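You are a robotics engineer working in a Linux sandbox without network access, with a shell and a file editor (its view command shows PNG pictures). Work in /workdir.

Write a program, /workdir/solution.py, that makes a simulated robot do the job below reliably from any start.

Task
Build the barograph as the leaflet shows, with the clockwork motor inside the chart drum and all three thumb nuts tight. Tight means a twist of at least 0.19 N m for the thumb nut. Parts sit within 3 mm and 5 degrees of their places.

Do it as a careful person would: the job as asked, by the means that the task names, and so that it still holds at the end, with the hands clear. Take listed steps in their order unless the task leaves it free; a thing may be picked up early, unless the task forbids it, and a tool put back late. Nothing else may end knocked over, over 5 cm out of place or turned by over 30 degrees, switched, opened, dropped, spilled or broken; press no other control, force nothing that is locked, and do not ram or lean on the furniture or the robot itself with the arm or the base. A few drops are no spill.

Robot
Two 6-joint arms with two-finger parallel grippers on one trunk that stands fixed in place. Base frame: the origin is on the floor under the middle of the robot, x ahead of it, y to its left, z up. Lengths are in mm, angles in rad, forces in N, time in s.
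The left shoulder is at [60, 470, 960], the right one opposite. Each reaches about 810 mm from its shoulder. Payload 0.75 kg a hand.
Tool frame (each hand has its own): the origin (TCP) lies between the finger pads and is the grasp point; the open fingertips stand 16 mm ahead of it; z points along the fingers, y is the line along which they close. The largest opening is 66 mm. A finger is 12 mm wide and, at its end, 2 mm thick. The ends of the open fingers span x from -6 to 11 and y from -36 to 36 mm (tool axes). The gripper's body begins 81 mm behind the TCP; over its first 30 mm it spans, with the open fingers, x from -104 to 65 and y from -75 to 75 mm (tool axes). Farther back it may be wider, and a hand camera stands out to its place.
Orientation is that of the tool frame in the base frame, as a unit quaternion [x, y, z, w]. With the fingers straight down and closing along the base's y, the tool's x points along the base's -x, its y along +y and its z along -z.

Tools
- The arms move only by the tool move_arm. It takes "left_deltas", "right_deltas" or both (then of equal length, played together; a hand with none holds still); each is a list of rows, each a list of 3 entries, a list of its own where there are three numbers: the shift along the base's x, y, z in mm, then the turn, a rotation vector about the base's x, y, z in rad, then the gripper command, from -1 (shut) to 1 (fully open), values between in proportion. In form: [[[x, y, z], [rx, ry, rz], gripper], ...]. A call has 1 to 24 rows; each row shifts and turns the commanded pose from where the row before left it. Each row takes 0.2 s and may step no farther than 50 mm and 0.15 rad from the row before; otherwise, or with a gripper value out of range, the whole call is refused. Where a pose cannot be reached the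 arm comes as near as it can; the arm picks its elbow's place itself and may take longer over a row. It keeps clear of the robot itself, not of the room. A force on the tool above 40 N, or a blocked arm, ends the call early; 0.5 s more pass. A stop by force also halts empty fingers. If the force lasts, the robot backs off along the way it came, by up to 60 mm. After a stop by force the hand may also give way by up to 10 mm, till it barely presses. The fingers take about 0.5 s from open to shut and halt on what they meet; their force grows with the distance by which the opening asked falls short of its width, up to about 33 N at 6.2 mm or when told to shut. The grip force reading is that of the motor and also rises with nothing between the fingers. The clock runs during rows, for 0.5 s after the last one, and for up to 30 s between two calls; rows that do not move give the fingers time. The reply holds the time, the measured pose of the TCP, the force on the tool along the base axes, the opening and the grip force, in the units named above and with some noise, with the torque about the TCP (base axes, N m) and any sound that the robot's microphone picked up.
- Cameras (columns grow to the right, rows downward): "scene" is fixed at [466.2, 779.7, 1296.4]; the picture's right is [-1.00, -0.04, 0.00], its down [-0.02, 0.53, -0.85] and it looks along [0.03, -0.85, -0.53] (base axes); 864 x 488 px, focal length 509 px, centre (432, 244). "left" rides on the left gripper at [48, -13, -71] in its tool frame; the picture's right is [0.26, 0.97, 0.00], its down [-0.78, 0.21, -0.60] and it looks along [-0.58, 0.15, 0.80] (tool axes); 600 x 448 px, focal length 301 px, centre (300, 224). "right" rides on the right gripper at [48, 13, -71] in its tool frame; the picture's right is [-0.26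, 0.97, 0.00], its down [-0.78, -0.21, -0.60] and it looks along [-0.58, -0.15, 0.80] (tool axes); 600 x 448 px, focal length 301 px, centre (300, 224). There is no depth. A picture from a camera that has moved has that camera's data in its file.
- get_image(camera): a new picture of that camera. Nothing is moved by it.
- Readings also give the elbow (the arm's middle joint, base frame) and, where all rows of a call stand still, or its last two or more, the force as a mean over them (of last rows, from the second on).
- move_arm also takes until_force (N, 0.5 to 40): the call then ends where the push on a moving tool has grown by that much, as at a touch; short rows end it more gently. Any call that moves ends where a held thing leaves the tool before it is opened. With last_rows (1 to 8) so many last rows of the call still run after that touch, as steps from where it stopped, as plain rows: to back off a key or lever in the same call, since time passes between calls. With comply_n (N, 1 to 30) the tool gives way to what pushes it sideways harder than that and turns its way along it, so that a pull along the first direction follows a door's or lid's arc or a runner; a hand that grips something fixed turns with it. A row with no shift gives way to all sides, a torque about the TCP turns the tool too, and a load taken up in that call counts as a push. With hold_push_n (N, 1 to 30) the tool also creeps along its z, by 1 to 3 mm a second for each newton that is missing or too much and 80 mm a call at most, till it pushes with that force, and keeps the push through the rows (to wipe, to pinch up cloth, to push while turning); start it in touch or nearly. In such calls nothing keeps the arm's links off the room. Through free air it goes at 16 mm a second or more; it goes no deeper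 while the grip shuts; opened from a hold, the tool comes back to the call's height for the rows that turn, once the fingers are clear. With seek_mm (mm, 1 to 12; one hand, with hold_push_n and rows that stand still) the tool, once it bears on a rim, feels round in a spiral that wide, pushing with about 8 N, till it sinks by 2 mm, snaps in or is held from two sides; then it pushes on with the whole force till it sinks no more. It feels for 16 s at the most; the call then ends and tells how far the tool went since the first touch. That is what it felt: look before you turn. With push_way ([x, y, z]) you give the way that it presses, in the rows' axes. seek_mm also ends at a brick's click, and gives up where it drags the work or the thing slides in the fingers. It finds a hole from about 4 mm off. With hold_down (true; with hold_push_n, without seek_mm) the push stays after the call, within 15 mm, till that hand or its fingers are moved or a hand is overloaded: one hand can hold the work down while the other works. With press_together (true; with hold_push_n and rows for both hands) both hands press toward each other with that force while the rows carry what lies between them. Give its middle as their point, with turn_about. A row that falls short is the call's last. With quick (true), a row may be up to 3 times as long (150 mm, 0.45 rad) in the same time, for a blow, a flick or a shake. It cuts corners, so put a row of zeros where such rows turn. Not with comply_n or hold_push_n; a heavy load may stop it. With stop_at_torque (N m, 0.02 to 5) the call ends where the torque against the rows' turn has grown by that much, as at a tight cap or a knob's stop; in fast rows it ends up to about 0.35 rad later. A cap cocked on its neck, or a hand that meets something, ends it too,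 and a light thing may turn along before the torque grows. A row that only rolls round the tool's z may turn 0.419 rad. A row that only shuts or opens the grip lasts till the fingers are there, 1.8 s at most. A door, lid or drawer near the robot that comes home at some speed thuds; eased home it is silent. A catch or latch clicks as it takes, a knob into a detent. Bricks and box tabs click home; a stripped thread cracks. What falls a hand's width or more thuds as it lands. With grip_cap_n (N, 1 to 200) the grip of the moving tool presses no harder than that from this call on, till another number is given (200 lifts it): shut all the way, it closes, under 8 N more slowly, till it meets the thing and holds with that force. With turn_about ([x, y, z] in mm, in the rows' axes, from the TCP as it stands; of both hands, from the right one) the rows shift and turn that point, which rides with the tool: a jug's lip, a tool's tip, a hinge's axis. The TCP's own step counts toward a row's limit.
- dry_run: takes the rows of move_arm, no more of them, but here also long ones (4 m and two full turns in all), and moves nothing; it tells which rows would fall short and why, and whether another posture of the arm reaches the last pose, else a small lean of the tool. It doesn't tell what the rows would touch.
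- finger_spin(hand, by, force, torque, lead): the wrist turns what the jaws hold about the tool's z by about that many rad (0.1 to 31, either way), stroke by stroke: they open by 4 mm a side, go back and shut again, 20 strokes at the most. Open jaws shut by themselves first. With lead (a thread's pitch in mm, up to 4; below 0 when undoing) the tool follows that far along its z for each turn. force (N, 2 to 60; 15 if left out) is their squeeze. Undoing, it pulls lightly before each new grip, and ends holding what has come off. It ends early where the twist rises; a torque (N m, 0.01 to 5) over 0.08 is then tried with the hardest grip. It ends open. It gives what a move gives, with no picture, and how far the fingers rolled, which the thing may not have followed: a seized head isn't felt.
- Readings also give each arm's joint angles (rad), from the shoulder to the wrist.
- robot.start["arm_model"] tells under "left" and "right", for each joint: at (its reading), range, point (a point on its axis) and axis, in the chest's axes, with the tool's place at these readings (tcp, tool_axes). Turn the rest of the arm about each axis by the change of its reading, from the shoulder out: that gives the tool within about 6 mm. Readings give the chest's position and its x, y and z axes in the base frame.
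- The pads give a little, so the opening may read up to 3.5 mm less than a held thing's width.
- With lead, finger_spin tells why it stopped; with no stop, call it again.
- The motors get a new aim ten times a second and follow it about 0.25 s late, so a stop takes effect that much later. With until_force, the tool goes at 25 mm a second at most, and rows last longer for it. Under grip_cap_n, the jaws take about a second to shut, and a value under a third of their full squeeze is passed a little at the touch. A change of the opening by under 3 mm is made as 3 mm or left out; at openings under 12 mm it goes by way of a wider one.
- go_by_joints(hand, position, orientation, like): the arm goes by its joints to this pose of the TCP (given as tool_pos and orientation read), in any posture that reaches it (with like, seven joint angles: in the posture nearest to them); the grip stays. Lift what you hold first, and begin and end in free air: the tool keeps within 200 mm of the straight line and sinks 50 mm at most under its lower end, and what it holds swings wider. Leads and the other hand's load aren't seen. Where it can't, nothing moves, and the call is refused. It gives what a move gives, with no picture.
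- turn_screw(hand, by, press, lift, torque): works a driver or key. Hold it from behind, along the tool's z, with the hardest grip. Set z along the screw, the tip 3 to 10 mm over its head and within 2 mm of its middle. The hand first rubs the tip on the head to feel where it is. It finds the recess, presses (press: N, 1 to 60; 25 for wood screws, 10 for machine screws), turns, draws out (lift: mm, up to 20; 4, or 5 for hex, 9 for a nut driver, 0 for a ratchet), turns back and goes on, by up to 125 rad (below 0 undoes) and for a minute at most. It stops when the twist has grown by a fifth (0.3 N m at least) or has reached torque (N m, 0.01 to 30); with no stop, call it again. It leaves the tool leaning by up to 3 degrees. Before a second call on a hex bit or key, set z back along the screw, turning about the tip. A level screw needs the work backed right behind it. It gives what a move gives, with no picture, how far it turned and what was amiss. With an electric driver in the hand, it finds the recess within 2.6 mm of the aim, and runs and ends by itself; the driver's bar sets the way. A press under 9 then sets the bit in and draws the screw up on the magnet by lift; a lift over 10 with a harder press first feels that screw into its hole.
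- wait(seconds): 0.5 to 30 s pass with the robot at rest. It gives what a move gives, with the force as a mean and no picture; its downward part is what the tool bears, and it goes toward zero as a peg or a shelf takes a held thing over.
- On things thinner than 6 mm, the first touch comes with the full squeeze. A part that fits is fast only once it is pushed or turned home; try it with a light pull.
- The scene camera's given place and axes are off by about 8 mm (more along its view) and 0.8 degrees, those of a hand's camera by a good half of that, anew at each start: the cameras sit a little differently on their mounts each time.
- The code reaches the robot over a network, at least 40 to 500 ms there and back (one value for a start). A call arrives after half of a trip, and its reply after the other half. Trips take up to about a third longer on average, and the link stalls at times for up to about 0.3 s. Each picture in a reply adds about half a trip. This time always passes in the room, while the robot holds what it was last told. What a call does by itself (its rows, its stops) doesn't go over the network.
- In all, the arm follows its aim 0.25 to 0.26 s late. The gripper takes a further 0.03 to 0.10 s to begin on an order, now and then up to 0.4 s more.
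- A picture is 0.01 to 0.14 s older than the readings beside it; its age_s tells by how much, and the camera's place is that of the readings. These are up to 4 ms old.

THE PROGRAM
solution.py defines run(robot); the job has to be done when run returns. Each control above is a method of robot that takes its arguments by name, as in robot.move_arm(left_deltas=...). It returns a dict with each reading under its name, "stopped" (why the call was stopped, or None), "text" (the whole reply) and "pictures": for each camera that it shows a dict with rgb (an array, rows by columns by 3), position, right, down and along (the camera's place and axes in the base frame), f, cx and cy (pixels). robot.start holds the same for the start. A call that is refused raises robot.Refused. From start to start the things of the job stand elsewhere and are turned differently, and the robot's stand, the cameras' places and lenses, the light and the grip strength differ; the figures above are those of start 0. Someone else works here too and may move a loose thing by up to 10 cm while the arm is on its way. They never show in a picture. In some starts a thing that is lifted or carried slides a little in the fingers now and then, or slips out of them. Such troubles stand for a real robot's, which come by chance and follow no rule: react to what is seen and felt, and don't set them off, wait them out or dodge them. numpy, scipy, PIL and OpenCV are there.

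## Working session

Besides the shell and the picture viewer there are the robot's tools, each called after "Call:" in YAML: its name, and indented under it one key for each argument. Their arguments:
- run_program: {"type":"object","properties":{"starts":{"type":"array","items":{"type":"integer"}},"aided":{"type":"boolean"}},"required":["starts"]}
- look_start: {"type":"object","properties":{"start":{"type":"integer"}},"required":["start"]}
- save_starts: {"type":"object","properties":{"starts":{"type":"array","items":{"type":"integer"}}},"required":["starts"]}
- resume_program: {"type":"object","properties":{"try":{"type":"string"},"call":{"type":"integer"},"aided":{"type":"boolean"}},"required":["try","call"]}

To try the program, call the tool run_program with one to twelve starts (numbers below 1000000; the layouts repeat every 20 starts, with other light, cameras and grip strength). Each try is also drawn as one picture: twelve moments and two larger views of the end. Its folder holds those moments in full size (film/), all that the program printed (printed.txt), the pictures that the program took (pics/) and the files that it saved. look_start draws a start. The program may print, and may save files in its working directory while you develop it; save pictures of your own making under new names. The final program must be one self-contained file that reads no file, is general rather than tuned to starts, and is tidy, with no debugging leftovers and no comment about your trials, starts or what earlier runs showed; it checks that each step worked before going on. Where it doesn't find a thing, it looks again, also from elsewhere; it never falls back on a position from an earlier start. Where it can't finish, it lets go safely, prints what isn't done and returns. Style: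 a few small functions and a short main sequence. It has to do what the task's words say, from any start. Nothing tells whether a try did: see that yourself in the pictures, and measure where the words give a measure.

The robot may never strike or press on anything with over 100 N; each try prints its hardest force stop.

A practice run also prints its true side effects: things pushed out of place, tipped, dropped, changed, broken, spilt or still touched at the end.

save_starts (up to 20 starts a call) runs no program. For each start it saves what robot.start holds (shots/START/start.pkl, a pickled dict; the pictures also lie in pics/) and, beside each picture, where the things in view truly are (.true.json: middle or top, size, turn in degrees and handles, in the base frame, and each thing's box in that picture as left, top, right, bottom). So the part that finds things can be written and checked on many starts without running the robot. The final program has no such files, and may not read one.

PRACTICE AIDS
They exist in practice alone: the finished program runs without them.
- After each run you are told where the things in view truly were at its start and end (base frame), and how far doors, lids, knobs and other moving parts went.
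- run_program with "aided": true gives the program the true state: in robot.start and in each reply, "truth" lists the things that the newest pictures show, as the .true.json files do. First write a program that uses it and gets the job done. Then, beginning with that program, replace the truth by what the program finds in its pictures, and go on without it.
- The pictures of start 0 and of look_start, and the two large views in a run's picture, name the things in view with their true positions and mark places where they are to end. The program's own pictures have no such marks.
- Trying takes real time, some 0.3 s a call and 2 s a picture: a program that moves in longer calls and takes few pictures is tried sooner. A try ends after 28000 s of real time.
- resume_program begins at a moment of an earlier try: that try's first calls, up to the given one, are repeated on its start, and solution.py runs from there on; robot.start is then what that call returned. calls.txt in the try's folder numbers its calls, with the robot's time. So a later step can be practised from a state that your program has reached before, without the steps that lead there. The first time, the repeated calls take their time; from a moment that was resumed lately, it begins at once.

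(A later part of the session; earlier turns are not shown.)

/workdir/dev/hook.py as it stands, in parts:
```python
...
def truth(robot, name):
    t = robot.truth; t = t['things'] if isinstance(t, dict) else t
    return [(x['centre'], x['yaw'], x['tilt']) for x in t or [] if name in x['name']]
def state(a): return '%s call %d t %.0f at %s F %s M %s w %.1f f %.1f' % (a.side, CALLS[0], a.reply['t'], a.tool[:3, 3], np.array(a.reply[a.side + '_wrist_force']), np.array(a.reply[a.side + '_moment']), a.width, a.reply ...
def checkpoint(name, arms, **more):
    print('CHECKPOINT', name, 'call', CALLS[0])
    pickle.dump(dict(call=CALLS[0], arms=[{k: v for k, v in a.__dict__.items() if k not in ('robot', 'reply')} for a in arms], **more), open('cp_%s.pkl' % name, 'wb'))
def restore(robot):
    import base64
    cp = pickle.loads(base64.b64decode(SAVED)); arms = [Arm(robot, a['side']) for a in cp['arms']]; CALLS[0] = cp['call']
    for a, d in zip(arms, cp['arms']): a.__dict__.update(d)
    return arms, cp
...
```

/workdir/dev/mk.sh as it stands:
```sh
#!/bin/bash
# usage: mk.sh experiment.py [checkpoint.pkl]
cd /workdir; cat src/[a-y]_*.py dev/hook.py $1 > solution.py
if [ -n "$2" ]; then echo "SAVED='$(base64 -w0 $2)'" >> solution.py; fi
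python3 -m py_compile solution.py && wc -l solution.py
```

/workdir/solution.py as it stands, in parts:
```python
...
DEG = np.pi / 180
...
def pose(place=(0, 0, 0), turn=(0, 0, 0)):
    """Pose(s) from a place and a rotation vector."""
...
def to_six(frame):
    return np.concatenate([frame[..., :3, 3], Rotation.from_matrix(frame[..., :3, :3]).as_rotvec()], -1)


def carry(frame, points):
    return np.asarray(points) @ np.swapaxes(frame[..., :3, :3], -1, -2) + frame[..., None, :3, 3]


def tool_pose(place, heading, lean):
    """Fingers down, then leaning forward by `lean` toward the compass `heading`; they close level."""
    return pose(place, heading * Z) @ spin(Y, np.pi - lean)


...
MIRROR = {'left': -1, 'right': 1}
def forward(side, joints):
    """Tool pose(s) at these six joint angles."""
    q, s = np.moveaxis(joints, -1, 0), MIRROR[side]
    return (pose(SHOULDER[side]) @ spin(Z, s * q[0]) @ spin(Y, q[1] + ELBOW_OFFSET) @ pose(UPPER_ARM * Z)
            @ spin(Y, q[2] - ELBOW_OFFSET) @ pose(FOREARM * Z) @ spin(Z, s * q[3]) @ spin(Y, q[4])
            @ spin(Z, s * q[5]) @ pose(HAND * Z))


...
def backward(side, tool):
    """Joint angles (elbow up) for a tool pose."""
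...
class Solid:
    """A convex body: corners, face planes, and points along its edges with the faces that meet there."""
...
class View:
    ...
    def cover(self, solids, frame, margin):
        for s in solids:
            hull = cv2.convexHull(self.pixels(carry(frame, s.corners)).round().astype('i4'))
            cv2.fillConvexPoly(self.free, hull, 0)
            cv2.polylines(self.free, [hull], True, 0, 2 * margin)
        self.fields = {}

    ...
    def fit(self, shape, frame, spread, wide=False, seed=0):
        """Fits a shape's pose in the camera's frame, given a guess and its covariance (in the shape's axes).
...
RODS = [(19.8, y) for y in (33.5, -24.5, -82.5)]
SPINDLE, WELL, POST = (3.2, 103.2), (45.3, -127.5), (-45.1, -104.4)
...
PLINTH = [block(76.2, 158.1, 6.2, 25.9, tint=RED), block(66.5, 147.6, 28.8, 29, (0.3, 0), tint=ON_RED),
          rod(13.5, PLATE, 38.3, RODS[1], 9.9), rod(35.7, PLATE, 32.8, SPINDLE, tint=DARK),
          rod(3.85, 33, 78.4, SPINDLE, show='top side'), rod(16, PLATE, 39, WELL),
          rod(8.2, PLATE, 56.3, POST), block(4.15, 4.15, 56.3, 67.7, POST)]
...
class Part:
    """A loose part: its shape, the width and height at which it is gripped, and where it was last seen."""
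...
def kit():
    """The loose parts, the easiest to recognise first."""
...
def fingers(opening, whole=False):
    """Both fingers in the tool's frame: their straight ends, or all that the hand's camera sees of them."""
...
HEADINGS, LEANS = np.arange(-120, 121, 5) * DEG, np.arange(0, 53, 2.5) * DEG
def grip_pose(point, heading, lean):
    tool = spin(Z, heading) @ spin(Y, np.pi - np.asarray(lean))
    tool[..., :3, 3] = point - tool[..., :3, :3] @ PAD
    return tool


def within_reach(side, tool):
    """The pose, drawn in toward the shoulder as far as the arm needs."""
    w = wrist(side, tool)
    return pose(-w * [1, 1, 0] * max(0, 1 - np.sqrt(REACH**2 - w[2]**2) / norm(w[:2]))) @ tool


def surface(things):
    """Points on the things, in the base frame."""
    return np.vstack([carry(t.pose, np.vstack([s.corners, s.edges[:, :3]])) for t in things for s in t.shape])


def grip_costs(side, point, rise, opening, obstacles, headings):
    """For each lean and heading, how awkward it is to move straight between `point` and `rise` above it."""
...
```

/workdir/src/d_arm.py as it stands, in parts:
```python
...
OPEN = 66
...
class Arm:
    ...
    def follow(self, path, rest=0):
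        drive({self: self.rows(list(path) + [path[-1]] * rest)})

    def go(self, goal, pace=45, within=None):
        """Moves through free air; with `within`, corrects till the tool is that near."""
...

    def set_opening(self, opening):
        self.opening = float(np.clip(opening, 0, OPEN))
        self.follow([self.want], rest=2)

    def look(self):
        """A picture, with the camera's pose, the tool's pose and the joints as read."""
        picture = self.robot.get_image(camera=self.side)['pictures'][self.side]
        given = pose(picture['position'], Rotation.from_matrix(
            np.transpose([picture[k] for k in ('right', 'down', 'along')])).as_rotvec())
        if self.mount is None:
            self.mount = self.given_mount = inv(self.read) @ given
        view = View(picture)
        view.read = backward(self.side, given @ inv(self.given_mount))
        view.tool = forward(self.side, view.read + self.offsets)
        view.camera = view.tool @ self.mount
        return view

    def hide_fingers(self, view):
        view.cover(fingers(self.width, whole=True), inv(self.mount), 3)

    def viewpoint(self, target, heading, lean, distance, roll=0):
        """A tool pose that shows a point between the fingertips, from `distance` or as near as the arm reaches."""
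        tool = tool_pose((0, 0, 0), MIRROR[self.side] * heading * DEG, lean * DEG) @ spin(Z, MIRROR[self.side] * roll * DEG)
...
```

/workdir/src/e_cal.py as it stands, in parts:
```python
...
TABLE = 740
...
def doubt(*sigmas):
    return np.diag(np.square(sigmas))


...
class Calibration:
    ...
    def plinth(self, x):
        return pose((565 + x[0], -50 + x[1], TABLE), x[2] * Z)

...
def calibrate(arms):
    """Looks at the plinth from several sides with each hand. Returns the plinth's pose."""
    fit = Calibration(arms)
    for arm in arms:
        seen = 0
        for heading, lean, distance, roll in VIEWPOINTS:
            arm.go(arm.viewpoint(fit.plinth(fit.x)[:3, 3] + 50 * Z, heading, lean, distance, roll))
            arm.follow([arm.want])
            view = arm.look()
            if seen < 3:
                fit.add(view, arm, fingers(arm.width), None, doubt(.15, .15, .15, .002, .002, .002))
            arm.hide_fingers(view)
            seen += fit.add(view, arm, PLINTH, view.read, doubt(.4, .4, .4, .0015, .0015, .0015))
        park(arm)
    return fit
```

```bash
cd /workdir; d=$(ls -d runs/* | tail -1); grep -v '^   fit' $d/out.txt | sed 's/  */ /g' | cut -c1-220
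```

```text
left 3.2519288896630836 [ 0.1 -0.56 -0.82]
left call 84 t 152 at [602.58 107.38 800.37] F [1. 0.2 2.9] M [ 0.15 0.18 -0.16] w 39.9 f 0.0
right 1.9809831291912807 [ 0.05 0.3 -0.95]
right call 90 t 164 at [ 555.39 -103.52 795.49] F [-1.9 -0.5 -1.7] M [-0.1 0.19 0.03] w 39.9 f 0.0
left call 91 t 166 at [602.54 106.94 798.95] F [10.4 -3. 7.9] M [ 0.16 0.23 -0.08] w 7.6 f 25.1
right call 93 t 167 at [ 555.39 -103.42 795.59] F [-10.8 -6.4 0.2] M [ 0.13 -0.18 -0.1 ] w 16.8 f 24.5
CHECKPOINT held call 94
1 left call 95 t 168 at [601.67 107.1 799.28] F [21.2 -7.9 2.4] M [ 0.13 0.29 -0.1 ] w 7.6 f 24.6 err [4.13 0.16 0.32] q [ -4. 2. 1. 14. -19. -0.] [0. 0. 0. 0. 0. 0.]
1 right call 95 t 168 at [ 554.21 -103.86 796.02] F [23. 14. 0.9] M [-0.06 0.12 0.07] w 16.8 f 25.0 err [ 3.83 -0.44 0.43] q [ -3. 0. -0. -0. -15. 1.] [0. 0. 0. 0. 0. 0.]
2 left call 96 t 169 at [596.04 108.32 797.91] F [15.3 -7.2 0.7] M [-0.19 0.08 0.1 ] w 7.6 f 25.3 err [ 3.5 1.38 -1.05] q [ -6. 0. 10. 20. -22. -8.] [ 1. -1. -0. -4. 6. 0.]
2 right call 96 t 169 at [ 548.93 -103.93 795.7 ] F [20.8 11.4 0. ] M [ 0.04 -0.17 -0.01] w 16.8 f 25.8 err [ 3.55 -0.51 0.11] q [-3. 3. -5. -2. -8. 1.] [ 1. -0. 0. 0. 4. -0.]
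3 left call 97 t 170 at [589.95 108.96 796.81] F [16.2 -6. -0.6] M [-0.19 -0.03 0.07] w 7.8 f 25.3 err [ 2.4 2.01 -2.14] q [ -5. 1. 9. 10. -17. -4.] [ 3. -1. -3. -10. 12. 3.]
3 right call 97 t 170 at [ 543.36 -104.43 795.51] F [22. 12. -0.9] M [-0.08 0.12 0.13] w 16.8 f 24.6 err [ 2.98 -1.01 -0.08] q [ -3. -0. 2. -1. -12. -1.] [ 2. -1. 2. 1. 6. -0.]
4 left call 98 t 171 at [585.26 108.56 796.47] F [16.6 -7. 0.8] M [-0.08 -0.27 0.24] w 7.8 f 25.0 err [ 2.71 1.61 -2.48] q [ -4. 10. -11. 0. 0. 2.] [ 4. -1. -6. -12. 16. 3.]
4 right call 98 t 171 at [ 537.9 -104.94 795.45] F [21.7 13.1 -0.2] M [-0.07 0.01 -0.01] w 16.8 f 24.9 err [ 2.51 -1.52 -0.14] q [-6. 3. -4. 4. -1. -6.] [ 3. -1. 1. 1. 9. -0.]
5 left call 99 t 172 at [579.84 109.13 795.82] F [19.6 -7.4 -0.9] M [ 0.07 0.15 -0.13] w 7.8 f 24.6 err [ 2.3 2.19 -3.13] q [ -5. 11. -10. 1. 3. -1.] [ 5. -4. -2. -11. 14. 3.]
5 right call 99 t 172 at [ 532.11 -105.1 795.33] F [20. 12. 0.2] M [-0.01 0.17 0.11] w 16.8 f 24.7 err [ 1.72 -1.68 -0.26] q [-5. 4. -7. 2. 6. -4.] [ 4. -2. 2. -1. 9. 2.]
6 left call 100 t 173 at [573.53 110.1 794.92] F [19.6 -7.4 -0.9] M [ 0.03 0.09 -0.09] w 7.8 f 24.5 err [ 0.99 3.16 -4.03] q [-5. 7. -2. -3. 1. 0.] [ 6. -6. 1. -10. 11. 3.]
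6 right call 100 t 173 at [ 527.12 -104.97 795.35] F [19.4 10.2 -0.6] M [-0.06 0.06 0.12] w 16.8 f 25.4 err [ 1.73 -1.55 -0.24] q [-4. 4. -7. -0. 6. -3.] [ 5. -3. 4. -1. 6. 3.]
7 left call 101 t 174 at [569.5 110.18 794.79] F [19. -7.6 -2. ] M [ 0.1 0.09 -0.04] w 7.6 f 24.2 err [ 1.96 3.24 -4.16] q [-7. 10. -6. 1. 2. -1.] [ 7. -8. 2. -8. 10. 2.]
7 right call 101 t 174 at [ 523.63 -105.16 795.23] F [19.3 9.7 -0.1] M [-0.05 0.23 0.1 ] w 16.8 f 25.4 err [ 3.24 -1.74 -0.36] q [-5. 3. -5. -3. -2. 0.] [ 6. -4. 6. -1. 3. 3.]
8 left call 102 t 175 at [563.99 110.03 794.46] F [19.9 -5.1 -2.9] M [ 0.05 0.17 -0.06] w 7.6 f 25.0 err [ 1.44 3.09 -4.5 ] q [-4. 6. 3. -3. -8. 0.] [ 8. -10. 3. -7. 8. 2.]
8 right call 102 t 175 at [ 517.64 -105.23 795.17] F [18.9 9.4 -0.4] M [-0.07 0.16 0.13] w 16.8 f 25.1 err [ 2.25 -1.82 -0.42] q [ -3. -2. 5. -4. -11. 4.] [ 7. -4. 7. -0. 4. 3.]
9 left call 103 t 176 at [559.85 110.32 794.45] F [19. -5.5 -2.1] M [ 0.1 0.17 -0.1 ] w 7.6 f 25.0 err [ 2.31 3.38 -4.51] q [ -5. 6. 3. 1. -11. -4.] [ 8. -11. 2. -6. 10. 2.]
9 right call 103 t 176 at [ 514.04 -105.31 795.16] F [17.2 7.1 -0.2] M [-0.01 -0.22 0.01] w 16.8 f 24.4 err [ 3.65 -1.89 -0.43] q [-5. 5. -9. -7. 0. 7.] [ 7. -3. 5. 1. 7. 1.]
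10 left call 104 t 177 at [553.23 110.71 793.68] F [18.6 -5.2 -3.7] M [ 0.04 0.15 -0.09] w 7.6 f 25.4 err [ 0.69 3.77 -5.27] q [-6. 5. 8. 5. -9. -6.] [ 9. -12. 1. -6. 12. 3.]
10 right call 104 t 177 at [ 507.96 -105.7 795.14] F [17.3 9.2 0.5] M [-0.07 -0.05 0.06] w 16.8 f 25.9 err [ 2.57 -2.28 -0.45] q [-5. 3. -4. -4. 1. -1.] [ 8. -5. 7. 3. 6. -1.]
11 left call 105 t 178 at [548.32 110.75 793.68] F [16.3 -4.7 -3.9] M [ 0.02 0.15 -0.1 ] w 7.6 f 25.1 err [ 0.78 3.81 -5.27] q [-6. 6. 6. 2. -6. -1.] [ 10. -12. -2. -7. 14. 5.]
11 right call 105 t 178 at [ 502.97 -105.59 795.18] F [17.3 7. -0.2] M [-0.13 0.17 0.1 ] w 16.8 f 24.9 err [ 2.58 -2.17 -0.42] q [-5. 2. -2. -3. -2. -2.] [ 8. -5. 7. 4. 5. -0.]
12 left call 106 t 179 at [543.51 110.58 793.5 ] F [17.7 -4.8 -4.4] M [ 0.07 0.16 -0.11] w 7.6 f 25.4 err [ 0.97 3.64 -5.45] q [-5. 8. 2. -4. -5. 4.] [ 11. -13. -3. -6. 14. 4.]
12 right call 106 t 179 at [ 498.17 -105.96 794.98] F [16.9 7.6 -0.6] M [-0.15 0.09 0.04] w 16.8 f 25.3 err [ 2.79 -2.55 -0.62] q [-6. 3. -4. -3. 1. -2.] [ 9. -5. 7. 4. 5. 0.]
13 left call 107 t 180 at [538. 110.84 793.19] F [16.7 -3.7 -3.6] M [ 0.1 0.15 -0.09] w 7.6 f 25.0 err [ 0.46 3.89 -5.76] q [-4. 7. 4. -6. -4. 6.] [ 11. -14. -3. -5. 14. 3.]
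13 right call 107 t 180 at [ 492.88 -105.84 795.09] F [17.8 7.8 0.1] M [-0.14 0.16 0.15] w 16.8 f 25.7 err [ 2.49 -2.42 -0.5 ] q [-5. 2. -3. -3. 1. -5.] [10. -5. 8. 5. 4. 1.]
14 left call 108 t 181 at [533.28 110.6 793.21] F [16.9 -3.5 -5.3] M [ 0.11 0.12 -0.13] w 7.6 f 24.9 err [ 0.73 3.66 -5.74] q [-6. 11. -3. -3. 4. -3.] [ 11. -14. -4. -3. 14. 1.]
14 right call 108 t 181 at [ 487.87 -105.9 795.02] F [17. 6.2 -0.2] M [-0.11 0.08 0.12] w 16.8 f 24.8 err [ 2.49 -2.48 -0.57] q [-5. 2. -2. -6. -0. 0.] [10. -5. 8. 5. 3. 2.]
15 left call 109 t 182 at [528.45 110.87 793.14] F [17. -3.7 -5.6] M [ 0.11 0.16 -0.11] w 7.6 f 24.8 err [ 0.91 3.93 -5.81] q [-6. 9. 1. -2. -1. -3.] [ 12. -16. -3. -2. 11. 1.]
15 right call 109 t 182 at [ 483.3 -106.14 794.81] F [15.1 6.3 0.7] M [-0.15 -0.01 0.1 ] w 16.8 f 24.9 err [ 2.91 -2.72 -0.78] q [-8. 3. -3. 2. 1. -4.] [11. -5. 8. 6. 3. 2.]
16 left call 110 t 183 at [523.24 110.61 792.89] F [16.9 -2.7 -5.5] M [ 0.12 0.16 -0.11] w 7.6 f 24.8 err [ 0.7 3.67 -6.07] q [-4. 9. 2. -6. -5. 0.] [ 13. -17. -3. -1. 10. 2.]
16 right call 110 t 183 at [ 478.71 -106.12 794.84] F [17.1 5.7 -0.3] M [-0.14 0.13 0.11] w 16.8 f 24.9 err [ 3.32 -2.71 -0.75] q [-8. 3. -3. 4. -1. -8.] [12. -6. 8. 5. 2. 3.]
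17 left call 111 t 184 at [518.03 110.66 793.14] F [15.1 -3.3 -6.6] M [ 0.1 0.14 -0.11] w 7.6 f 25.2 err [ 0.49 3.71 -5.81] q [-5. 10. -1. -8. 2. 6.] [ 13. -18. -3. 1. 11. 2.]
17 right call 111 t 184 at [ 473.1 -106.09 794.95] F [16. 5.7 0. ] M [-0.13 -0.04 0. ] w 16.8 f 25.1 err [ 2.72 -2.67 -0.64] q [-8. 2. -1. 3. -0. -0.] [13. -6. 8. 4. 2. 5.]
18 left call 112 t 184 at [512.87 110.9 792.94] F [16.1 -2.2 -6.6] M [ 0.1 0.14 -0.14] w 7.6 f 24.9 err [ 0.33 3.95 -6.01] q [-8. 10. 2. 7. 2. -8.] [ 13. -19. -2. 3. 9. -0.]
18 right call 112 t 184 at [ 467.81 -106.06 794.83] F [16.3 5.6 0.1] M [-0.12 0.07 0.11] w 16.8 f 24.7 err [ 2.42 -2.64 -0.76] q [-8. 4. -5. 4. 6. -4.] [14. -6. 8. 2. 2. 4.]
19 left call 113 t 186 at [508.44 110.25 792.79] F [15.9 -2.1 -6.8] M [ 0.09 0.13 -0.13] w 7.6 f 25.0 err [ 0.9 3.31 -6.17] q [-6. 10. 3. 7. -5. -9.] [ 14. -20. -3. 1. 8. 2.]
19 right call 113 t 186 at [ 462.6 -106.43 794.91] F [16.4 5.1 0.3] M [-0.13 0.17 0.03] w 16.8 f 25.5 err [ 2.21 -3.01 -0.68] q [-7. -1. 5. 2. -6. -1.] [15. -7. 8. 1. 0. 5.]
20 left call 114 t 186 at [503.52 110.51 792.98] F [15.2 -2.7 -7.2] M [ 0.12 0.18 -0.08] w 7.6 f 24.8 err [ 0.98 3.57 -5.97] q [-6. 10. 3. 6. -4. -9.] [ 14. -22. -3. -1. 9. 4.]
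20 right call 114 t 186 at [ 458.38 -105.69 794.81] F [16.3 4.9 0.9] M [-0.13 0.18 0.03] w 16.8 f 25.2 err [ 3. -2.27 -0.78] q [-7. 4. -4. 0. 1. -3.] [16. -6. 6. 0. 2. 5.]
20 left call 115 t 187 at [503.08 110.52 793.09] F [16.2 -2.2 -8.7] M [-0.04 0.16 -0.04] w 7.6 f 25.1 err [ 0.53 3.58 -5.86] q [ -3. 8. 2. -10. -5. 10.] [ 15. -22. -4. -3. 9. 7.]
20 right call 115 t 187 at [ 458.18 -105.69 794.81] F [14.3 3.4 -0.3] M [-0.13 0.13 0.02] w 16.8 f 25.2 err [ 2.8 -2.27 -0.78] q [-7. 3. -3. 1. 0. -3.] [16. -6. 7. 0. 1. 5.]
20 left call 116 t 188 at [502.98 110.52 793.09] F [11.9 -0.9 -8.9] M [ 0.14 -0.13 0.08] w 7.6 f 25.0 err [ 0.43 3.58 -5.87] q [ -3. 8. 2. -10. -5. 10.] [ 14. -23. -4. 0. 10. 3.]
20 right call 116 t 188 at [ 458.09 -105.69 794.81] F [13.6 3.8 -0.2] M [-0.13 0.15 0.07] w 16.8 f 25.0 err [ 2.7 -2.27 -0.78] q [-7. 3. -3. 1. 0. -5.] [17. -7. 7. -0. 1. 6.]
left call 117 t 189 at [503.14 110.48 792.99] F [ 8.7 -6.1 5.2] M [ 0. 0.15 -0.18] w 7.6 f 25.6
right call 117 t 189 at [ 458.4 -105.33 794.8 ] F [-12.1 -8. 3.6] M [-0.05 -0.27 -0.07] w 16.8 f 25.2
left call 118 t 191 at [503.13 110.19 793.29] F [ 1.4 -0.2 1.5] M [ 0.01 0.04 -0.05] w 39.7 f 0.1
right call 119 t 193 at [ 458.31 -105.45 794.79] F [2. 1.7 0.4] M [0. 0.13 0.02] w 39.7 f 0.0
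[([494.0, 0.0, 812.0], -89.0, 0)]
[([494.0, 0.0, 812.0], -89.0, 0)]
CHECKPOINT pulled call 127
real 75 s cpu 0 s calls 127 pics 4
```

```bash
cd /workdir; cat > src/g_work.py <<'E'


# ---------------------------------------------------------------- seeing, picking and fitting one part

TRAVEL = TABLE + 160    # a height above all that stands on the table


def raised(tool, height):
    return pose(max(0, height - tool[2, 3]) * Z) @ tool


def travel(arm, goal, hanging=20):
    """Up, across above everything, and to a pose; `hanging` is how far the load reaches below the tool."""
    for tool in (arm.tool, goal):
        tool = within_reach(arm.side, raised(tool, TRAVEL + hanging))
        if norm(tool - arm.tool) > 12:
            arm.go(tool, 30)
    arm.go(goal, 20)


def locate(view, thing, spread, others=(), wide=False):
    """Refits a thing's pose to a picture. Returns the share of its outline that was found."""
    hiding = [Solid(carry(inv(thing.pose) @ t.pose, s.corners), show='') for t in others for s in t.shape]
    found, _, share = view.fit(thing.shape + hiding, inv(view.camera) @ thing.pose, spread, wide)
    if share > 0.3:
        thing.pose = view.camera @ found
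    return share


def upright(frame):
    return pose(frame[:3, 3], np.arctan2(frame[1, 0], frame[0, 0]) * Z)


class Bench:
    """Both arms, the plinth and the parts."""

    def __init__(self, arms, plinth, parts):
        self.arms, self.plinth, self.parts, self.fitted = arms, plinth, parts, []

    def obstacles(self, but):
        return surface([t for t in self.parts + [self.plinth] if t is not but])

    def grip_point(self, part, frame, lean):
        lowest = 8 * np.sin(lean) + 6.3 * np.cos(lean) + 1.5 - (part.rest - 8)
        return frame[:3, 3] + max(part.grip, lowest) * Z

    def plan(self, arm, part, release, rise):
        """One lean for picking and setting down, so that the part stays upright, and a heading for each."""
        obstacles, tables, choices = self.obstacles(part), [], []
        for frame, up, opening in ((part.pose, 40, part.width + 20), (release, rise, part.width + 8)):
            across = np.arctan2(frame[1, 0], frame[0, 0]) + MIRROR[arm.side] * np.pi / 2
            choices.append(np.array([across]) if part.long else HEADINGS)
            tables.append(grip_costs(arm.side, self.grip_point(part, frame, 0.6), up, min(opening, OPEN), obstacles, choices[-1]))
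        total = sum(t.min(1) for t in tables)
        best = total.argmin()
        return total[best], LEANS[best], *(c[t[best].argmin()] for c, t in zip(choices, tables))

    def pick(self, arm, part, lean, heading):
        """Grips a part and lifts it. Returns its pose in the tool's frame."""
        def goal(up):
            return pose(up * Z) @ grip_pose(self.grip_point(part, part.pose, lean), heading, lean)

        arm.opening = OPEN
        travel(arm, goal(part.height - part.grip + 35))
        for up in (part.height - part.grip + 18, 8):
            view = arm.look()
            locate(view, part, doubt(4, 4, 1.5, .005, .005, .04 * part.long), wide=True)
            part.pose = upright(part.pose)
            arm.opening = min(OPEN, part.width + 20)
            arm.go(goal(up), 8, within=2)
        arm.go(goal(0), 3, within=1.2)
        held = inv(arm.tool) @ part.pose
        held[1, 3] = 0
        arm.set_opening(0)
        arm.descend(-30, 4)
        return held

    def measure(self, arm, part, held, wide=False):
        """Finds the held part and the plinth in one picture. Returns the part's pose in the tool's frame."""
        view = arm.look()
        part.pose = view.tool @ held
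        locate(view, part, doubt(2, 2, 2, .03, .03, .03 * part.long) / (1 if wide else 4), wide=wide)
        view.cover(part.shape, inv(view.camera) @ part.pose, 3)
        locate(view, self.plinth, doubt(2, 2, 1.5, .005, .005, .008), self.fitted, wide)
        return inv(view.tool) @ part.pose

    def line_up(self, arm, part, held, heading, lean, place, entry):
        """Brings the held part's underside just over `place` at height `entry` on the plinth."""
        def goal(up):
            mouth = self.plinth.pose @ pose((*place, entry + up))
            if not part.long:
                mouth = pose(mouth[:3, 3], to_six(upright(grip_pose(0, heading, lean) @ held))[3:])
            return upright(mouth) @ inv(held)

        travel(arm, goal(30), norm(held[:3, 3]))
        held = self.measure(arm, part, held, True)
        arm.go(goal(20), 4)
        arm.go(goal(14), 3)
        for _ in range(10):
            held = self.measure(arm, part, held)
            off = (inv(self.plinth.pose) @ part.pose)[:3, 3] - (*place, entry)
            print('  off', off, 'tilt', (inv(self.plinth.pose) @ part.pose)[:2, 2] / DEG, 'held', held[:3, 3])
            if off[2] < 5 and norm(off[:2]) < 0.6:
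                break
            arm.descend(np.clip(off[2] - 3, 0, 4), 2, held[:3, 3], -0.8 * off[:2])
        return held, off[2]
E
python3 - <<'E'
p='/workdir/src/d_arm.py'; s=open(p).read()
s=s.replace("""    def set_opening(self""","""    def descend(self, depth, pace, point=(0, 0, 0), shift=(0, 0)):
        \"\"\"Goes straight down from the last command, without feedback, so that each joint keeps its way.
        A sideways shift of the tool's `point` is made by the waist and wrist, which stick least. Returns how far it sank.\"\"\"
        tool, before, light = forward(self.side, self.want), self.tool[2, 3], np.eye(6)[[0, 3, 4]]
        slope = (carry(forward(self.side, self.want + 1e-4 * light), [point]) - carry(tool, [point]))[:, 0, :2] / 1e-4
        turn, count = np.linalg.lstsq(slope.T, shift, rcond=None)[0] @ light, int(abs(depth) / pace) + 1
        self.follow([backward(self.side, pose(-t * depth * Z) @ tool) + turn for t in np.arange(1, count + 1) / count], 1)
        return before - self.tool[2, 3]

    def set_opening(self""")
s=s.replace('''        view.camera = view.tool @ self.mount
        return view

    def hide_fingers(self, view):
        view.cover(fingers(self.width, whole=True), inv(self.mount), 3)
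''','''        view.camera = view.tool @ self.mount
        if masked:
            self.hide_fingers(view)
        return view

    def hide_fingers(self, view):
        view.cover(fingers(self.width, whole=True), inv(self.mount), 3)
''').replace("def look(self):","def look(self, masked=True):")
open(p,'w').write(s)
p='/workdir/src/e_cal.py'; s=open(p).read()
s=s.replace("view = arm.look()","view = arm.look(masked=False)")
open(p,'w').write(s)
E
cat >> dev/hook.py <<'E'
NAMES = dict(drum='drum', motor='motor', capsule='capsule', beam='beam', pillar='pillar', pen='pen arm', bottle='bottle', nut='nut')
def true_parts(things, shift):
    parts = kit(); left = list(things)
    for p in parts:
        t = next(t for t in left if NAMES[p.name] in t['name']); left.remove(t)
        p.pose = pose((t['centre'][0] + shift[0], t['centre'][1] + shift[1], 740 + p.rest), (t['yaw'] + 90) * DEG * Z)
        if p.name == 'pen': p.pose = p.pose @ pose((-3, -83, 0))
    return parts
def tr(robot, name):
    pl = truth(robot, 'plinth')
    return [(list(np.array(c) - (pl[0][0][:2] + [740])) if pl else c, y, t) for c, y, t in truth(robot, name)], pl
E
cat > dev/x4.py <<'E'
def mount(b, robot, arm, part, place, seat, entry, release=None):
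    release = seat if release is None else max(seat, release)
    cost, lean, h0, h1 = b.plan(arm, part, b.plinth.pose @ pose((*place, release)), entry + 30 - release)
    print('==', part.name, 'cost %.1f lean %.0f h %.0f %.0f' % (cost, lean / DEG, h0 / DEG, h1 / DEG))
    held = b.pick(arm, part, lean, h0); print(' picked', state(arm), held[:3, 3])
    held, up = b.line_up(arm, part, held, h1, lean, place, entry)
    s = arm.descend(up + 8, 1.5); print(' sank %.1f of %.1f' % (s, up + 8), state(arm))
    if part.name == 'nut': return
    s2 = arm.descend(entry - 8 - release + 2, 4); print(' sank %.1f of %.1f' % (s2, entry - 8 - release + 2), state(arm))
    arm.set_opening(part.width + 10); print(' open', state(arm))
    arm.descend(-(entry - release + 30), 12)
    part.pose = b.plinth.pose @ pose((*place, seat)); b.fitted.append(part)
    v = arm.look(); print(tr(robot, NAMES[part.name]))
def main(robot):
    import json
    arms, cp = restore(robot); L, R = arms
    pl = Part('plinth', PLINTH, 0, 0); pl.pose = cp['P']
    b = Bench(arms, pl, true_parts(TRUE, (7, 0)))
    g = lambda n: [p for p in b.parts if p.name == n]
    R.go(R.viewpoint(pl.pose[:3, 3] + 50 * Z, 35, 20, 290)); locate(R.look(), pl, doubt(5, 5, 1, .003, .003, .03), wide=True); pl.pose = upright(pl.pose); print(to_six(pl.pose))
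    mount(b, robot, R, g('bottle')[0], WELL, 30, 39); travel(R, tool_pose((330, -400, 1000), 0, 10 * DEG))
    for i, c in enumerate(g('capsule')): mount(b, robot, L, c, RODS[1], 38.3 + 12 * i, 112, 80)
    travel(L, tool_pose((330, 400, 1000), 0, 10 * DEG))
    checkpoint('caps', arms, P=pl.pose, poses=[p.pose for p in b.parts], fitted=[b.parts.index(p) for p in b.fitted])
    mount(b, robot, R, g('nut')[0], RODS[1], 98, 112)
    R.look(); print(tr(robot, 'nut'))
    checkpoint('nut', arms, P=pl.pose, poses=[p.pose for p in b.parts], fitted=[b.parts.index(p) for p in b.fitted])
E
cat > dev/tru.py <<'E'
import json,sys
d=json.load(open('/workdir/shots/%s/pics/000_scene.true.json'%sys.argv[1])); d=d['things'] if isinstance(d,dict) else d
print('TRUE =',[dict(name=t['name'],centre=t['centre'],yaw=t['yaw']) for t in d])
E
dev/mk.sh dev/x4.py runs/010_start1/cp_pulled.pkl; python3 dev/tru.py 1 >> solution.py; cat runs/010_start1/calls.txt | tail -3
```

```text
745 solution.py
125 205.1 s get_image
126 206.4 s move_arm
127 210.5 s move_arm
```

Call:
resume_program:
  try: "010_start1"
  call: 127
  aided: true

```text
start 1: the program ran to its end; ended at 2219 s after 600 calls; force stops 0; side effects: bg nut0 is still touched; picture: runs/011_start1/film.png
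truly, at the start (base frame, mm): aneroid capsule middle [476.0, 276.0, 754.0], turned -94.0 degrees; aneroid capsule middle [482.0, 346.0, 754.0], turned -94.0 degrees; aneroid capsule middle [551.0, 270.0, 754.0], turned -94.0 degrees; aneroid capsule middle [556.0, 340.0, 754.0], turned -94.0 degrees; aneroid capsule middle [562.0, 410.0, 754.0], turned -94.0 degrees; brass pillar middle [665.0, -284.0, 794.0], turned -99.0 degrees; brass pillar middle [655.0, -344.0, 794.0], turned -99.0 degrees; cross beam middle [516.0, -326.0, 760.0], turned -99.0 degrees; clockwork motor middle [656.0, 262.0, 772.0], turned -94.0 degrees; chart drum middle [664.0, 372.0, 796.0], turned -94.0 degrees; pen arm middle [580.0, -352.0, 770.0], turned -99.0 degrees; ink bottle middle [441.0, -384.0, 771.0], turned -99.0 degrees; thumb nut middle [462.0, -251.0, 755.0], turned -99.0 degrees; thumb nut middle [453.0, -310.0, 755.0], turned -99.0 degrees; thumb nut middle [487.0, 419.0, 755.0], turned -94.0 degrees; barograph plinth middle [592.0, 0.0, 812.0], turned -90.0 degrees
truly, at the end (base frame, mm): aneroid capsule middle [515.0, -25.0, 784.0], turned -93.0 degrees; aneroid capsule middle [482.0, 346.0, 754.0], turned -94.0 degrees; aneroid capsule middle [551.0, 270.0, 754.0], turned -94.0 degrees; aneroid capsule middle [556.0, 340.0, 754.0], turned -94.0 degrees; aneroid capsule middle [562.0, 410.0, 754.0], turned -94.0 degrees; brass pillar middle [660.0, -285.0, 794.0], turned -99.0 degrees; brass pillar middle [651.0, -344.0, 794.0], turned -99.0 degrees; cross beam middle [512.0, -327.0, 760.0], turned -99.0 degrees; clockwork motor middle [656.0, 262.0, 772.0], turned -94.0 degrees; chart drum middle [664.0, 372.0, 796.0], turned -94.0 degrees; pen arm middle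 [576.0, -352.0, 770.0], turned -99.0 degrees; ink bottle middle [541.0, -128.0, 793.0], turned -26.0 degrees; thumb nut middle [516.0, -24.0, 858.0], turned -80.0 degrees; thumb nut middle [449.0, -312.0, 755.0], turned -99.0 degrees; thumb nut middle [487.0, 419.0, 755.0], turned -94.0 degrees; barograph plinth middle [494.0, 0.0, 812.0], turned -89.0 degrees
```

```bash
cd /workdir; cat > dev/o.sh <<'E'
#!/bin/bash
d=${1:-$(ls -d /workdir/runs/* | tail -1)}; grep -v '^   fit' $d/out.txt | sed 's/np.float64//g; s/  */ /g' | cut -c1-${W:-200}
E
chmod +x dev/o.sh; dev/o.sh
```

```text
[502.17 -0.15 740.15 0. 0. 0.01]
== bottle cost 2.9 lean 15 h 10 80
 picked right call 138 t 233 at [ 448.01 -383.76 806.36] F [ 0.3 -0.7 -7.1] M [ 0. -0.17 0.04] w 22.7 f 25.3 [ 7.81 0. 30.96]
 off [-0.47 -0.29 12.48] tilt [-0.62 0.37] held [ 7.62 0.02 31.44]
 off [-1.25 -0.01 8.56] tilt [-0.53 0.55] held [ 7.59 -0.11 31.45]
 off [-2.6 -1.14 1.63] tilt [0.31 1.04] held [ 7.54 -0.21 31.51]
 off [0.92 2.77 2.45] tilt [-0.5 0.08] held [ 7.53 -0.22 31.51]
 off [ 1.47 -3.18 0.65] tilt [-0.14 0.89] held [ 7.49 -0.25 31.55]
 off [0.24 0.44 0.94] tilt [-0.1 0.46] held [ 7.47 -0.23 31.56]
 sank 0.1 of 8.9 right call 156 t 257 at [ 549.14 -126.27 810.35] F [ 4. 0.5 12.3] M [-0.22 0.32 0.12] w 22.7 f 23.9
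 sank 0.2 of 3.0 right call 157 t 258 at [ 549.44 -126.47 810.15] F [ 3.1 -0.3 15.4] M [-0.25 0.29 0.11] w 22.7 f 24.7
 open right call 158 t 259 at [ 549.42 -125.59 801.62] F [6.7 3.6 1.3] M [-0.13 0.16 0.02] w 33.6 f 0.0
([([(47.0), (-128.0), (53.0)], -26.0, 0)], [([494.0, 0.0, 812.0], -89.0, 0)])
== capsule cost 7.5 lean 42 h -75 -75
 picked left call 173 t 290 at [481.83 281.5 791.8 ] F [ 8. -2.1 -6.2] M [ 0.16 -0.12 0.19] w 50.0 f 25.1 [11.4 0. 18.64]
 off [-0.04 0.65 11.6 ] tilt [-0.9 -0.91] held [10.2 0.15 19.12]
 off [1.69 0.79 9.35] tilt [-1.17 -0.72] held [10.16 0.26 19.22]
 off [-0.42 0.21 4.57] tilt [-1.21 -0.54] held [10.12 0.27 19.34]
 sank 10.0 of 12.6 left call 185 t 309 at [520.41 -18.93 866.49] F [ 0.9 -0.2 3.7] M [ 0.12 0.15 -0.12] w 50.0 f 25.3
 sank 26.2 of 26.0 left call 186 t 312 at [520.78 -19.28 840.27] F [ 1.9 -1. 2.3] M [ 0.11 0.17 -0.17] w 50.0 f 24.9
 open left call 187 t 313 at [520.48 -20.13 840.99] F [ 2.3 -1.1 0.9] M [ 0.06 -0.02 -0.04] w 61.9 f 0.1
([([(21.0), (-25.0), (44.0)], -93.0, 0), ([(-12.0), (346.0), (14.0)], -94.0, 0), ([(57.0), (270.0), (14.0)], -94.0, 0), ([(62.0), (340.0), (14.0)], -94.0, 0), ([(68.0), (410.0), (14.0)], -94.0, 0)], [
== capsule cost 6.7 lean 42 h -15 -75
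 picked left call 237 t 462 at [503.98 348.56 907.01] F [ 1.8 1.4 -3.2] M [-0.16 -0.15 -0.15] w 0.0 f 18.3 [79.8 0. 81.14]
 off [11.48 38.93 85.01] tilt [-0.05 -0.1 ] held [79.8 0. 81.14]
 off [-3.43 12.29 69.47] tilt [-0.44 1.36] held [79.8 0. 81.14]
 off [ 0.04 3.52 70.84] tilt [-1.49 2.94] held [79.8 0. 81.14]
 off [ 0.34 1.77 66.61] tilt [-1.6 3.21] held [79.8 0. 81.14]
 off [-0.09 0.76 64.76] tilt [-1.68 3.26] held [79.8 0. 81.14]
 off [-1.25 0.51 60.55] tilt [-1.76 3.52] held [79.8 0. 81.14]
 off [-1.05 0.14 57.76] tilt [-1.79 3.59] held [79.8 0. 81.14]
 off [-1.17 0.26 53.88] tilt [-1.77 3.55] held [79.8 0. 81.14]
 off [ 0.68 0.83 49.07] tilt [-2.24 3.67] held [79.8 0. 81.14]
 off [ 0.47 0.86 45.3 ] tilt [-2.29 3.66] held [79.8 -0. 81.14]
 sank 44.0 of 53.3 left call 268 t 515 at [515.93 -15.86 961.3 ] F [ 8.5 -8.4 1.2] M [ 0.17 0.14 -0.17] w 0.0 f 18.2
 sank 14.2 of 26.0 left call 269 t 517 at [515.48 -13.71 947.12] F [ 4.7 -3. 2.7] M [ 0.19 0.19 -0.16] w 0.0 f 18.3
 open left call 270 t 519 at [514.6 -13.72 946.89] F [-5.4 4.2 -1.6] M [-0.13 -0.15 0.17] w 61.9 f 0.1
([([(21.0), (-25.0), (44.0)], -93.0, 0), ([(-12.0), (346.0), (14.0)], -94.0, 0), ([(57.0), (270.0), (14.0)], -94.0, 0), ([(62.0), (340.0), (14.0)], -94.0, 0), ([(68.0), (410.0), (14.0)], -94.0, 0)], [
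== capsule cost 7.5 lean 42 h -70 -75
 picked left call 330 t 775 at [569.34 327.16 895.96] F [-0.5 -0.7 -5.7] M [ 0.05 -0.15 0.18] w 0.0 f 19.9 [ 66.13 0. 107.42]
 off [ 68.14 170.87 170.48] tilt [-5.87 3.38] held [ 66.13 0. 107.42]
 off [-18.08 64.29 162.39] tilt [-5.95 10.76] held [ 66.13 0. 107.42]
 off [ -4.24 22.12 198.92] tilt [-12.15 18.08] held [ 66.13 0. 107.42]
 off [ -1.09 7. 213.8 ] tilt [-15.11 20.7 ] held [ 66.13 0. 107.42]
 off [ -0.92 1.76 216.83] tilt [-16.3 21.64] held [ 66.13 0. 107.42]
 off [ 0.28 0.52 217.1 ] tilt [-16.94 22.02] held [ 66.13 0. 107.42]
 off [ -0.02 0.96 212.16] tilt [-16.92 21.96] held [ 66.13 0. 107.42]
 off [ 0.49 0.65 210.12] tilt [-17.38 22.14] held [ 66.13 0. 107.42]
 off [ -0.62 0.1 207.08] tilt [-17.34 22.19] held [ 66.13 0. 107.42]
 off [ -0.65 0.33 204.81] tilt [-17.48 22.24] held [ 66.13 0. 107.42]
 sank 166.9 of 212.8 left call 374 t 891 at [462.61 37.08 977.23] F [ 1.1 -1.2 3.3] M [0.26 0.14 0. ] w 0.0 f 19.5
 sank 26.2 of 26.0 left call 375 t 893 at [463.08 37.56 951.05] F [ 1.3 -1.9 3.4] M [ 0.28 0.17 -0.01] w 0.0 f 19.9
 open left call 376 t 894 at [463.39 37.92 950.73] F [-0.2 -0.4 3.3] M [-0.08 0.02 0. ] w 62.4 f 0.1
([([(21.0), (-25.0), (44.0)], -93.0, 0), ([(-12.0), (346.0), (14.0)], -94.0, 0), ([(57.0), (270.0), (14.0)], -94.0, 0), ([(62.0), (340.0), (14.0)], -94.0, 0), ([(68.0), (410.0), (14.0)], -94.0, 0)], [
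== capsule cost 7.6 lean 42 h 40 -75
 picked left call 456 t 1216 at [581.07 428.95 918.09] F [ 0.3 1.2 -5.3] M [-0.09 -0.17 -0.21] w 0.0 f 19.3 [141.19 0. 40.48]
 off [-71.08 320.55 107.81] tilt [ 0.26 -0.85] held [141.19 0. 40.48]
 off [-54.51 109.13 284.37] tilt [-20. 35.73] held [141.19 0. 40.48]
 off [-19.02 88.16 470.01] tilt [-35.93 43.66] held [141.19 0. 40.48]
 off [ 65.29 268.32 546.8 ] tilt [-51.41 20.34] held [141.19 -0. 40.48]
 off [-63.65 106.24 532.2 ] tilt [-38.31 41.95] held [141.19 -0. 40.48]
 off [-44.53 60.37 499.78] tilt [-25.26 51.19] held [141.19 -0. 40.48]
 off [-15.6 34.47 460.31] tilt [-14.17 53.42] held [141.19 -0. 40.48]
 off [-16.01 32.74 459.04] tilt [-10.51 53.94] held [141.19 -0. 40.48]
 off [-14.61 34.56 452.26] tilt [-9.65 53.9 ] held [141.19 -0. 40.48]
 off [-185.42 -15.78 449.68] tilt [16.59 52.74] held [141.19 -0. 40.48]
 sank 367.9 of 457.7 left call 512 t 1395 at [527.19 151.2 901.19] F [ 1.8 -1.8 4.3] M [ 0.38 -0.17 -0.16] w 0.0 f 18.9
 sank 4.4 of 26.0 left call 513 t 1396 at [526.04 153.55 896.78] F [ 1.6 -1.9 4. ] M [ 0.23 -0.11 -0.36] w 0.0 f 18.5
 open left call 514 t 1398 at [525.91 153.82 895.68] F [ 0.6 -0.2 4.5] M [ 0.39 -0.12 -0.02] w 61.5 f 0.1
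([([(21.0), (-25.0), (44.0)], -93.0, 0), ([(-12.0), (346.0), (14.0)], -94.0, 0), ([(57.0), (270.0), (14.0)], -94.0, 0), ([(62.0), (340.0), (14.0)], -94.0, 0), ([(68.0), (410.0), (14.0)], -94.0, 0)], [
== capsule cost 6.5 lean 40 h -5 -75
 picked left call 643 t 1996 at [556.99 408.47 977.98] F [ 0.2 0.4 -5.6] M [ 0.01 -0.27 0.01] w 0.0 f 19.6 [ 25.42 0. 174.8 ]
 off [-38.07 233.11 68.78] tilt [12.91 12.74] held [ 25.42 0. 174.8 ]
 off [-18.38 52.29 176. ] tilt [ 0.52 34.55] held [ 25.42 -0. 174.8 ]
 off [ -1.13 23.03 202.01] tilt [-3.74 38.45] held [ 25.42 -0. 174.8 ]
 off [ -1.16 7.6 208.48] tilt [-4.68 40.03] held [ 25.42 -0. 174.8 ]
 off [ -1.53 2.39 209.93] tilt [-5.08 40.7 ] held [ 25.42 -0. 174.8 ]
 off [ 0.51 1.9 206.98] tilt [-5.55 40.77] held [ 25.42 -0. 174.8 ]
 off [ -0.58 0.3 204.85] tilt [-5.6 40.89] held [ 25.42 -0. 174.8 ]
 off [ -1.47 0.19 201.58] tilt [-5.57 40.91] held [ 25.42 -0. 174.8 ]
 off [ -0.98 -0.75 200.16] tilt [-5.66 41.3 ] held [ 25.42 -0. 174.8 ]
 off [ 7.24 5.7 202.55] tilt [-6.46 41.36] held [ 25.42 -0. 174.8 ]
 sank 235.6 of 210.5 left call 695 t 2160 at [467.73 119.75 886.68] F [-3.3 1.7 3.1] M [0.26 0.03 0.12] w 0.0 f 19.3
 sank 19.6 of 19.7 left call 696 t 2162 at [466.87 118.69 867.11] F [-0.6 -1. 2.4] M [0.26 0.06 0.13] w 0.0 f 19.1
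 open left call 697 t 2164 at [466.69 118.72 866.93] F [-2.2 2.4 3.5] M [-0.15 -0.01 -0.2 ] w 61.9 f 0.0
([([(21.0), (-25.0), (44.0)], -93.0, 0), ([(-12.0), (346.0), (14.0)], -94.0, 0), ([(57.0), (270.0), (14.0)], -94.0, 0), ([(62.0), (340.0), (14.0)], -94.0, 0), ([(68.0), (410.0), (14.0)], -94.0, 0)], [
CHECKPOINT caps call 703
== nut cost 11.2 lean 22 h 35 55
 picked right call 712 t 2199 at [ 464.37 -252.39 792.54] F [-2.9 -1.1 -6.7] M [ 0.08 -0.18 -0.03] w 24.4 f 24.9 [ 6.03 0. 19.78]
 off [-1.24 1.07 12.99] tilt [-0.06 0.29] held [ 6.35 0.17 19.92]
 off [ 0.64 -0.29 11.11] tilt [-0.21 0.39] held [ 6.27 0.11 20. ]
 off [ 0.15 -0.75 6.58] tilt [0.09 0.64] held [ 6.31 0.15 19.96]
 off [0.26 0.49 3.29] tilt [0.18 0.37] held [ 6.29 0.14 19.97]
 sank 4.2 of 11.3 right call 726 t 2219 at [522.41 -25.69 871.45] F [ 0. 0.6 10.8] M [-0.29 0.24 0.06] w 24.4 f 25.3
([([(22.0), (-24.0), (118.0)], -80.0, 2), ([(-45.0), (-312.0), (15.0)], -99.0, 0), ([(-7.0), (419.0), (15.0)], -94.0, 0)], [([494.0, 0.0, 812.0], -89.0, 0)])
CHECKPOINT nut call 727
real 1409 s cpu 52 s calls 727 pics 82
```

```bash
cd /workdir; sed -n 183,240p runs/011_start1/calls.txt | awk '{printf "%s %s %s | ", $1,$2,$4}'; echo; ls runs/011_start1 | head -20; grep '^   fit' runs/011_start1/out.txt | sed 's/  */ /g' | head -34 | cut -c1-170; python3 - <<'E'
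import cv2,numpy as np
ims=[cv2.imread('/workdir/runs/011_start1/fit%03d.jpg'%i) for i in (2,3,16,17,26,27)]
cv2.imwrite('/tmp/m.png',np.vstack([np.hstack(ims[:3]),np.hstack(ims[3:])]))
E
```

```text
183 306.6 move_arm | 184 306.7 get_image | 185 309.4 move_arm | 186 311.6 move_arm | 187 313.4 move_arm | 188 315.4 move_arm | 189 315.4 get_image | 190 317.7 move_arm | 191 322.3 move_arm | 192 323.8 move_arm | 193 323.9 get_image | 194 330.0 move_arm | 195 331.1 move_arm | 196 333.2 move_arm | 197 334.4 move_arm | 198 336.4 move_arm | 199 337.2 move_arm | 200 339.4 move_arm | 201 340.1 move_arm | 202 342.3 move_arm | 203 343.1 move_arm | 204 345.3 move_arm | 205 345.4 get_image | 206 347.3 move_arm | 207 348.1 move_arm | 208 352.7 move_arm | 209 354.2 move_arm | 210 358.0 move_arm | 211 359.4 move_arm | 212 364.8 move_arm | 213 366.1 move_arm | 214 370.3 move_arm | 215 376.6 move_arm | 216 382.0 move_arm | 217 382.8 move_arm | 218 388.8 move_arm | 219 394.2 move_arm | 220 395.8 move_arm | 221 401.9 move_arm | 222 407.2 move_arm | 223 408.2 move_arm | 224 414.5 move_arm | 225 419.9 move_arm | 226 420.7 move_arm | 227 426.8 move_arm | 228 432.2 move_arm | 229 432.9 move_arm | 230 439.0 move_arm | 231 444.4 move_arm | 232 445.1 move_arm | 233 451.4 move_arm | 234 456.8 move_arm | 235 457.6 move_arm | 236 459.1 move_arm | 237 461.6 move_arm | 238 464.1 move_arm | 239 467.7 move_arm | 240 468.5 move_arm | 
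calls.txt
cp_caps.pkl
cp_nut.pkl
film
film.png
fit001.jpg
fit002.jpg
fit003.jpg
fit004.jpg
fit005.jpg
fit006.jpg
fit007.jpg
fit008.jpg
fit009.jpg
fit010.jpg
fit011.jpg
fit012.jpg
fit013.jpg
fit014.jpg
fit015.jpg
 fit 001 pic 0 locate n=18 share 0.64 moved [ 2.58 -0.79 0.15 0.04 0.03 0.6 ] sd [0.16 0.07 0.17 0.06 0.08 0.06]
 fit 002 pic 1 locate n=3 share 0.61 moved [ 0.13 -0.38 -0.1 -0.01 -0.14 -0. ] sd [0.37 0.14 0.62 0.21 0.27 0. ]
 fit 003 pic 2 locate n=3 share 0.58 moved [-0.46 -0.08 -0.4 -0.06 -0.12 0. ] sd [0.38 0.14 0.51 0.2 0.27 0. ]
 fit 004 pic 3 locate n=3 share 0.55 moved [ 0.2 0.38 -0.43 0.22 -0.7 0. ] sd [0.63 0.26 0.33 0.37 0.63 0. ]
 fit 005 pic 3 locate n=18 share 0.45 moved [-0.71 -0.62 -1.23 0.18 0.23 0.25] sd [0.21 0.18 0.4 0.19 0.1 0.09]
 fit 006 pic 4 locate n=3 share 0.54 moved [ 0.08 -0.26 0.02 -0.35 -0.13 -0. ] sd [0.52 0.23 0.31 0.33 0.51 0. ]
 fit 007 pic 4 locate n=18 share 0.37 moved [-0.35 0.29 -0.13 -0.03 0.01 0.08] sd [0.24 0.2 0.44 0.21 0.12 0.1 ]
 fit 008 pic 5 locate n=3 share 0.55 moved [ 0.07 -0.11 -0.01 -0.18 -0.06 -0. ] sd [0.53 0.23 0.31 0.33 0.52 0. ]
 fit 009 pic 5 locate n=18 share 0.38 moved [-0.11 -0.24 0.01 0. -0.04 -0.04] sd [0.24 0.19 0.43 0.21 0.12 0.1 ]
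 fit 010 pic 6 locate n=3 share 0.56 moved [ 0.09 -0.07 -0.04 -0.09 -0.05 -0. ] sd [0.54 0.22 0.31 0.31 0.52 0. ]
 fit 011 pic 6 locate n=18 share 0.41 moved [ 0.67 0.43 -0.04 0.17 -0.37 -0.23] sd [0.24 0.17 0.43 0.2 0.14 0.1 ]
 fit 012 pic 7 locate n=3 share 0.56 moved [ 0.01 -0.01 -0. -0.04 -0.03 -0. ] sd [0.54 0.21 0.31 0.31 0.52 0. ]
 fit 013 pic 7 locate n=18 share 0.40 moved [ 0.24 0.2 0.08 0.04 -0.12 0.03] sd [0.25 0.18 0.45 0.21 0.15 0.11]
 fit 014 pic 8 locate n=3 share 0.53 moved [ 0.05 -0.01 -0.02 0. -0.04 -0. ] sd [0.54 0.25 0.32 0.35 0.52 0. ]
 fit 015 pic 8 locate n=18 share 0.41 moved [ 0.15 0.18 -0.2 0.02 -0.16 -0.08] sd [0.25 0.18 0.45 0.21 0.15 0.1 ]
 fit 016 pic 9 locate n=3 share 0.55 moved [ 0.01 0.03 -0.01 0.03 -0.01 -0. ] sd [0.54 0.22 0.32 0.31 0.52 0. ]
 fit 017 pic 9 locate n=18 share 0.41 moved [ 0.09 -0.24 0.16 0.01 -0.05 -0.05] sd [0.24 0.18 0.44 0.21 0.15 0.1 ]
 fit 018 pic 11 locate n=2 share 0.57 moved [ 1.66 1.23 -1.85 -0.16 0.07 -0. ] sd [0.13 0.18 0.19 0.21 0.22 0. ]
 fit 019 pic 12 locate n=2 share 0.54 moved [-0.15 -0.08 -0.21 -0.27 0.07 0. ] sd [0.11 0.17 0.13 0.17 0.18 0. ]
 fit 020 pic 13 locate n=2 share 0.36 moved [ 0.15 -1.15 0.67 0.45 1.18 0. ] sd [0.19 0.38 0.19 0.36 0.34 0. ]
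 fit 021 pic 13 locate n=21 share 0.44 moved [-0.29 0.64 -0.15 -0.47 0.53 -0.2 ] sd [0.22 0.21 0.2 0.06 0.07 0.11]
 fit 022 pic 14 locate n=2 share 0.39 moved [ 0.39 0.06 -0.21 0.63 -0.69 -0. ] sd [0.21 0.31 0.16 0.25 0.3 0. ]
 fit 023 pic 14 locate n=21 share 0.48 moved [-0.45 -0.26 -0.11 -0.15 0.15 0.21] sd [0.18 0.13 0.08 0.03 0.06 0.1 ]
 fit 024 pic 15 locate n=2 share 0.40 moved [ 0.14 -0.06 -0.05 -0.01 -0.25 -0. ] sd [0.22 0.3 0.16 0.25 0.31 0. ]
 fit 025 pic 15 locate n=21 share 0.50 moved [-0.09 -0.17 0.11 -0.01 0.03 0.04] sd [0.17 0.12 0.07 0.03 0.06 0.09]
 fit 026 pic 16 locate n=2 share 0.38 moved [ 0.05 -0.1 -0.05 -0.06 -0.07 -0. ] sd [0.21 0.31 0.16 0.25 0.31 0. ]
 fit 027 pic 16 locate n=21 share 0.49 moved [ 0.36 0.12 -0.03 0.11 0.05 -0.14] sd [0.17 0.12 0.06 0.03 0.06 0.1 ]
 fit 028 pic 18 locate n=2 share 0.00 moved [ 0. -0. 0. -0. -0. 0.] sd [4. 4. 1.5 0.29 0.29 0. ]
 fit 029 pic 19 locate n=2 share 0.41 moved [ 0.24 0.63 -0.12 0. -0.01 0. ] sd [1.28 0.37 1.4 0.28 0.28 0. ]
 fit 030 pic 20 locate n=2 share 0.00 moved [ 0. 0. 0. -0. 0. -0.] sd [2. 2. 2. 1.71 1.71 0. ]
 fit 031 pic 20 locate n=23 share 0.00 moved [-0. 0. 0. 0. 0. -0.] sd [2. 2. 1.5 0.29 0.29 0.46]
 fit 032 pic 21 locate n=2 share 0.00 moved [-0. 0. 0. -0. 0. 0.] sd [1. 1. 1. 0.86 0.86 0. ]
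 fit 033 pic 21 locate n=23 share 0.00 moved [-0. 0. 0. 0. -0. 0.] sd [2. 2. 1.5 0.29 0.29 0.46]
 fit 034 pic 22 locate n=2 share 0.00 moved [ 0. 0. 0. -0. 0. 0.] sd [1. 1. 1. 0.86 0.86 0. ]
```

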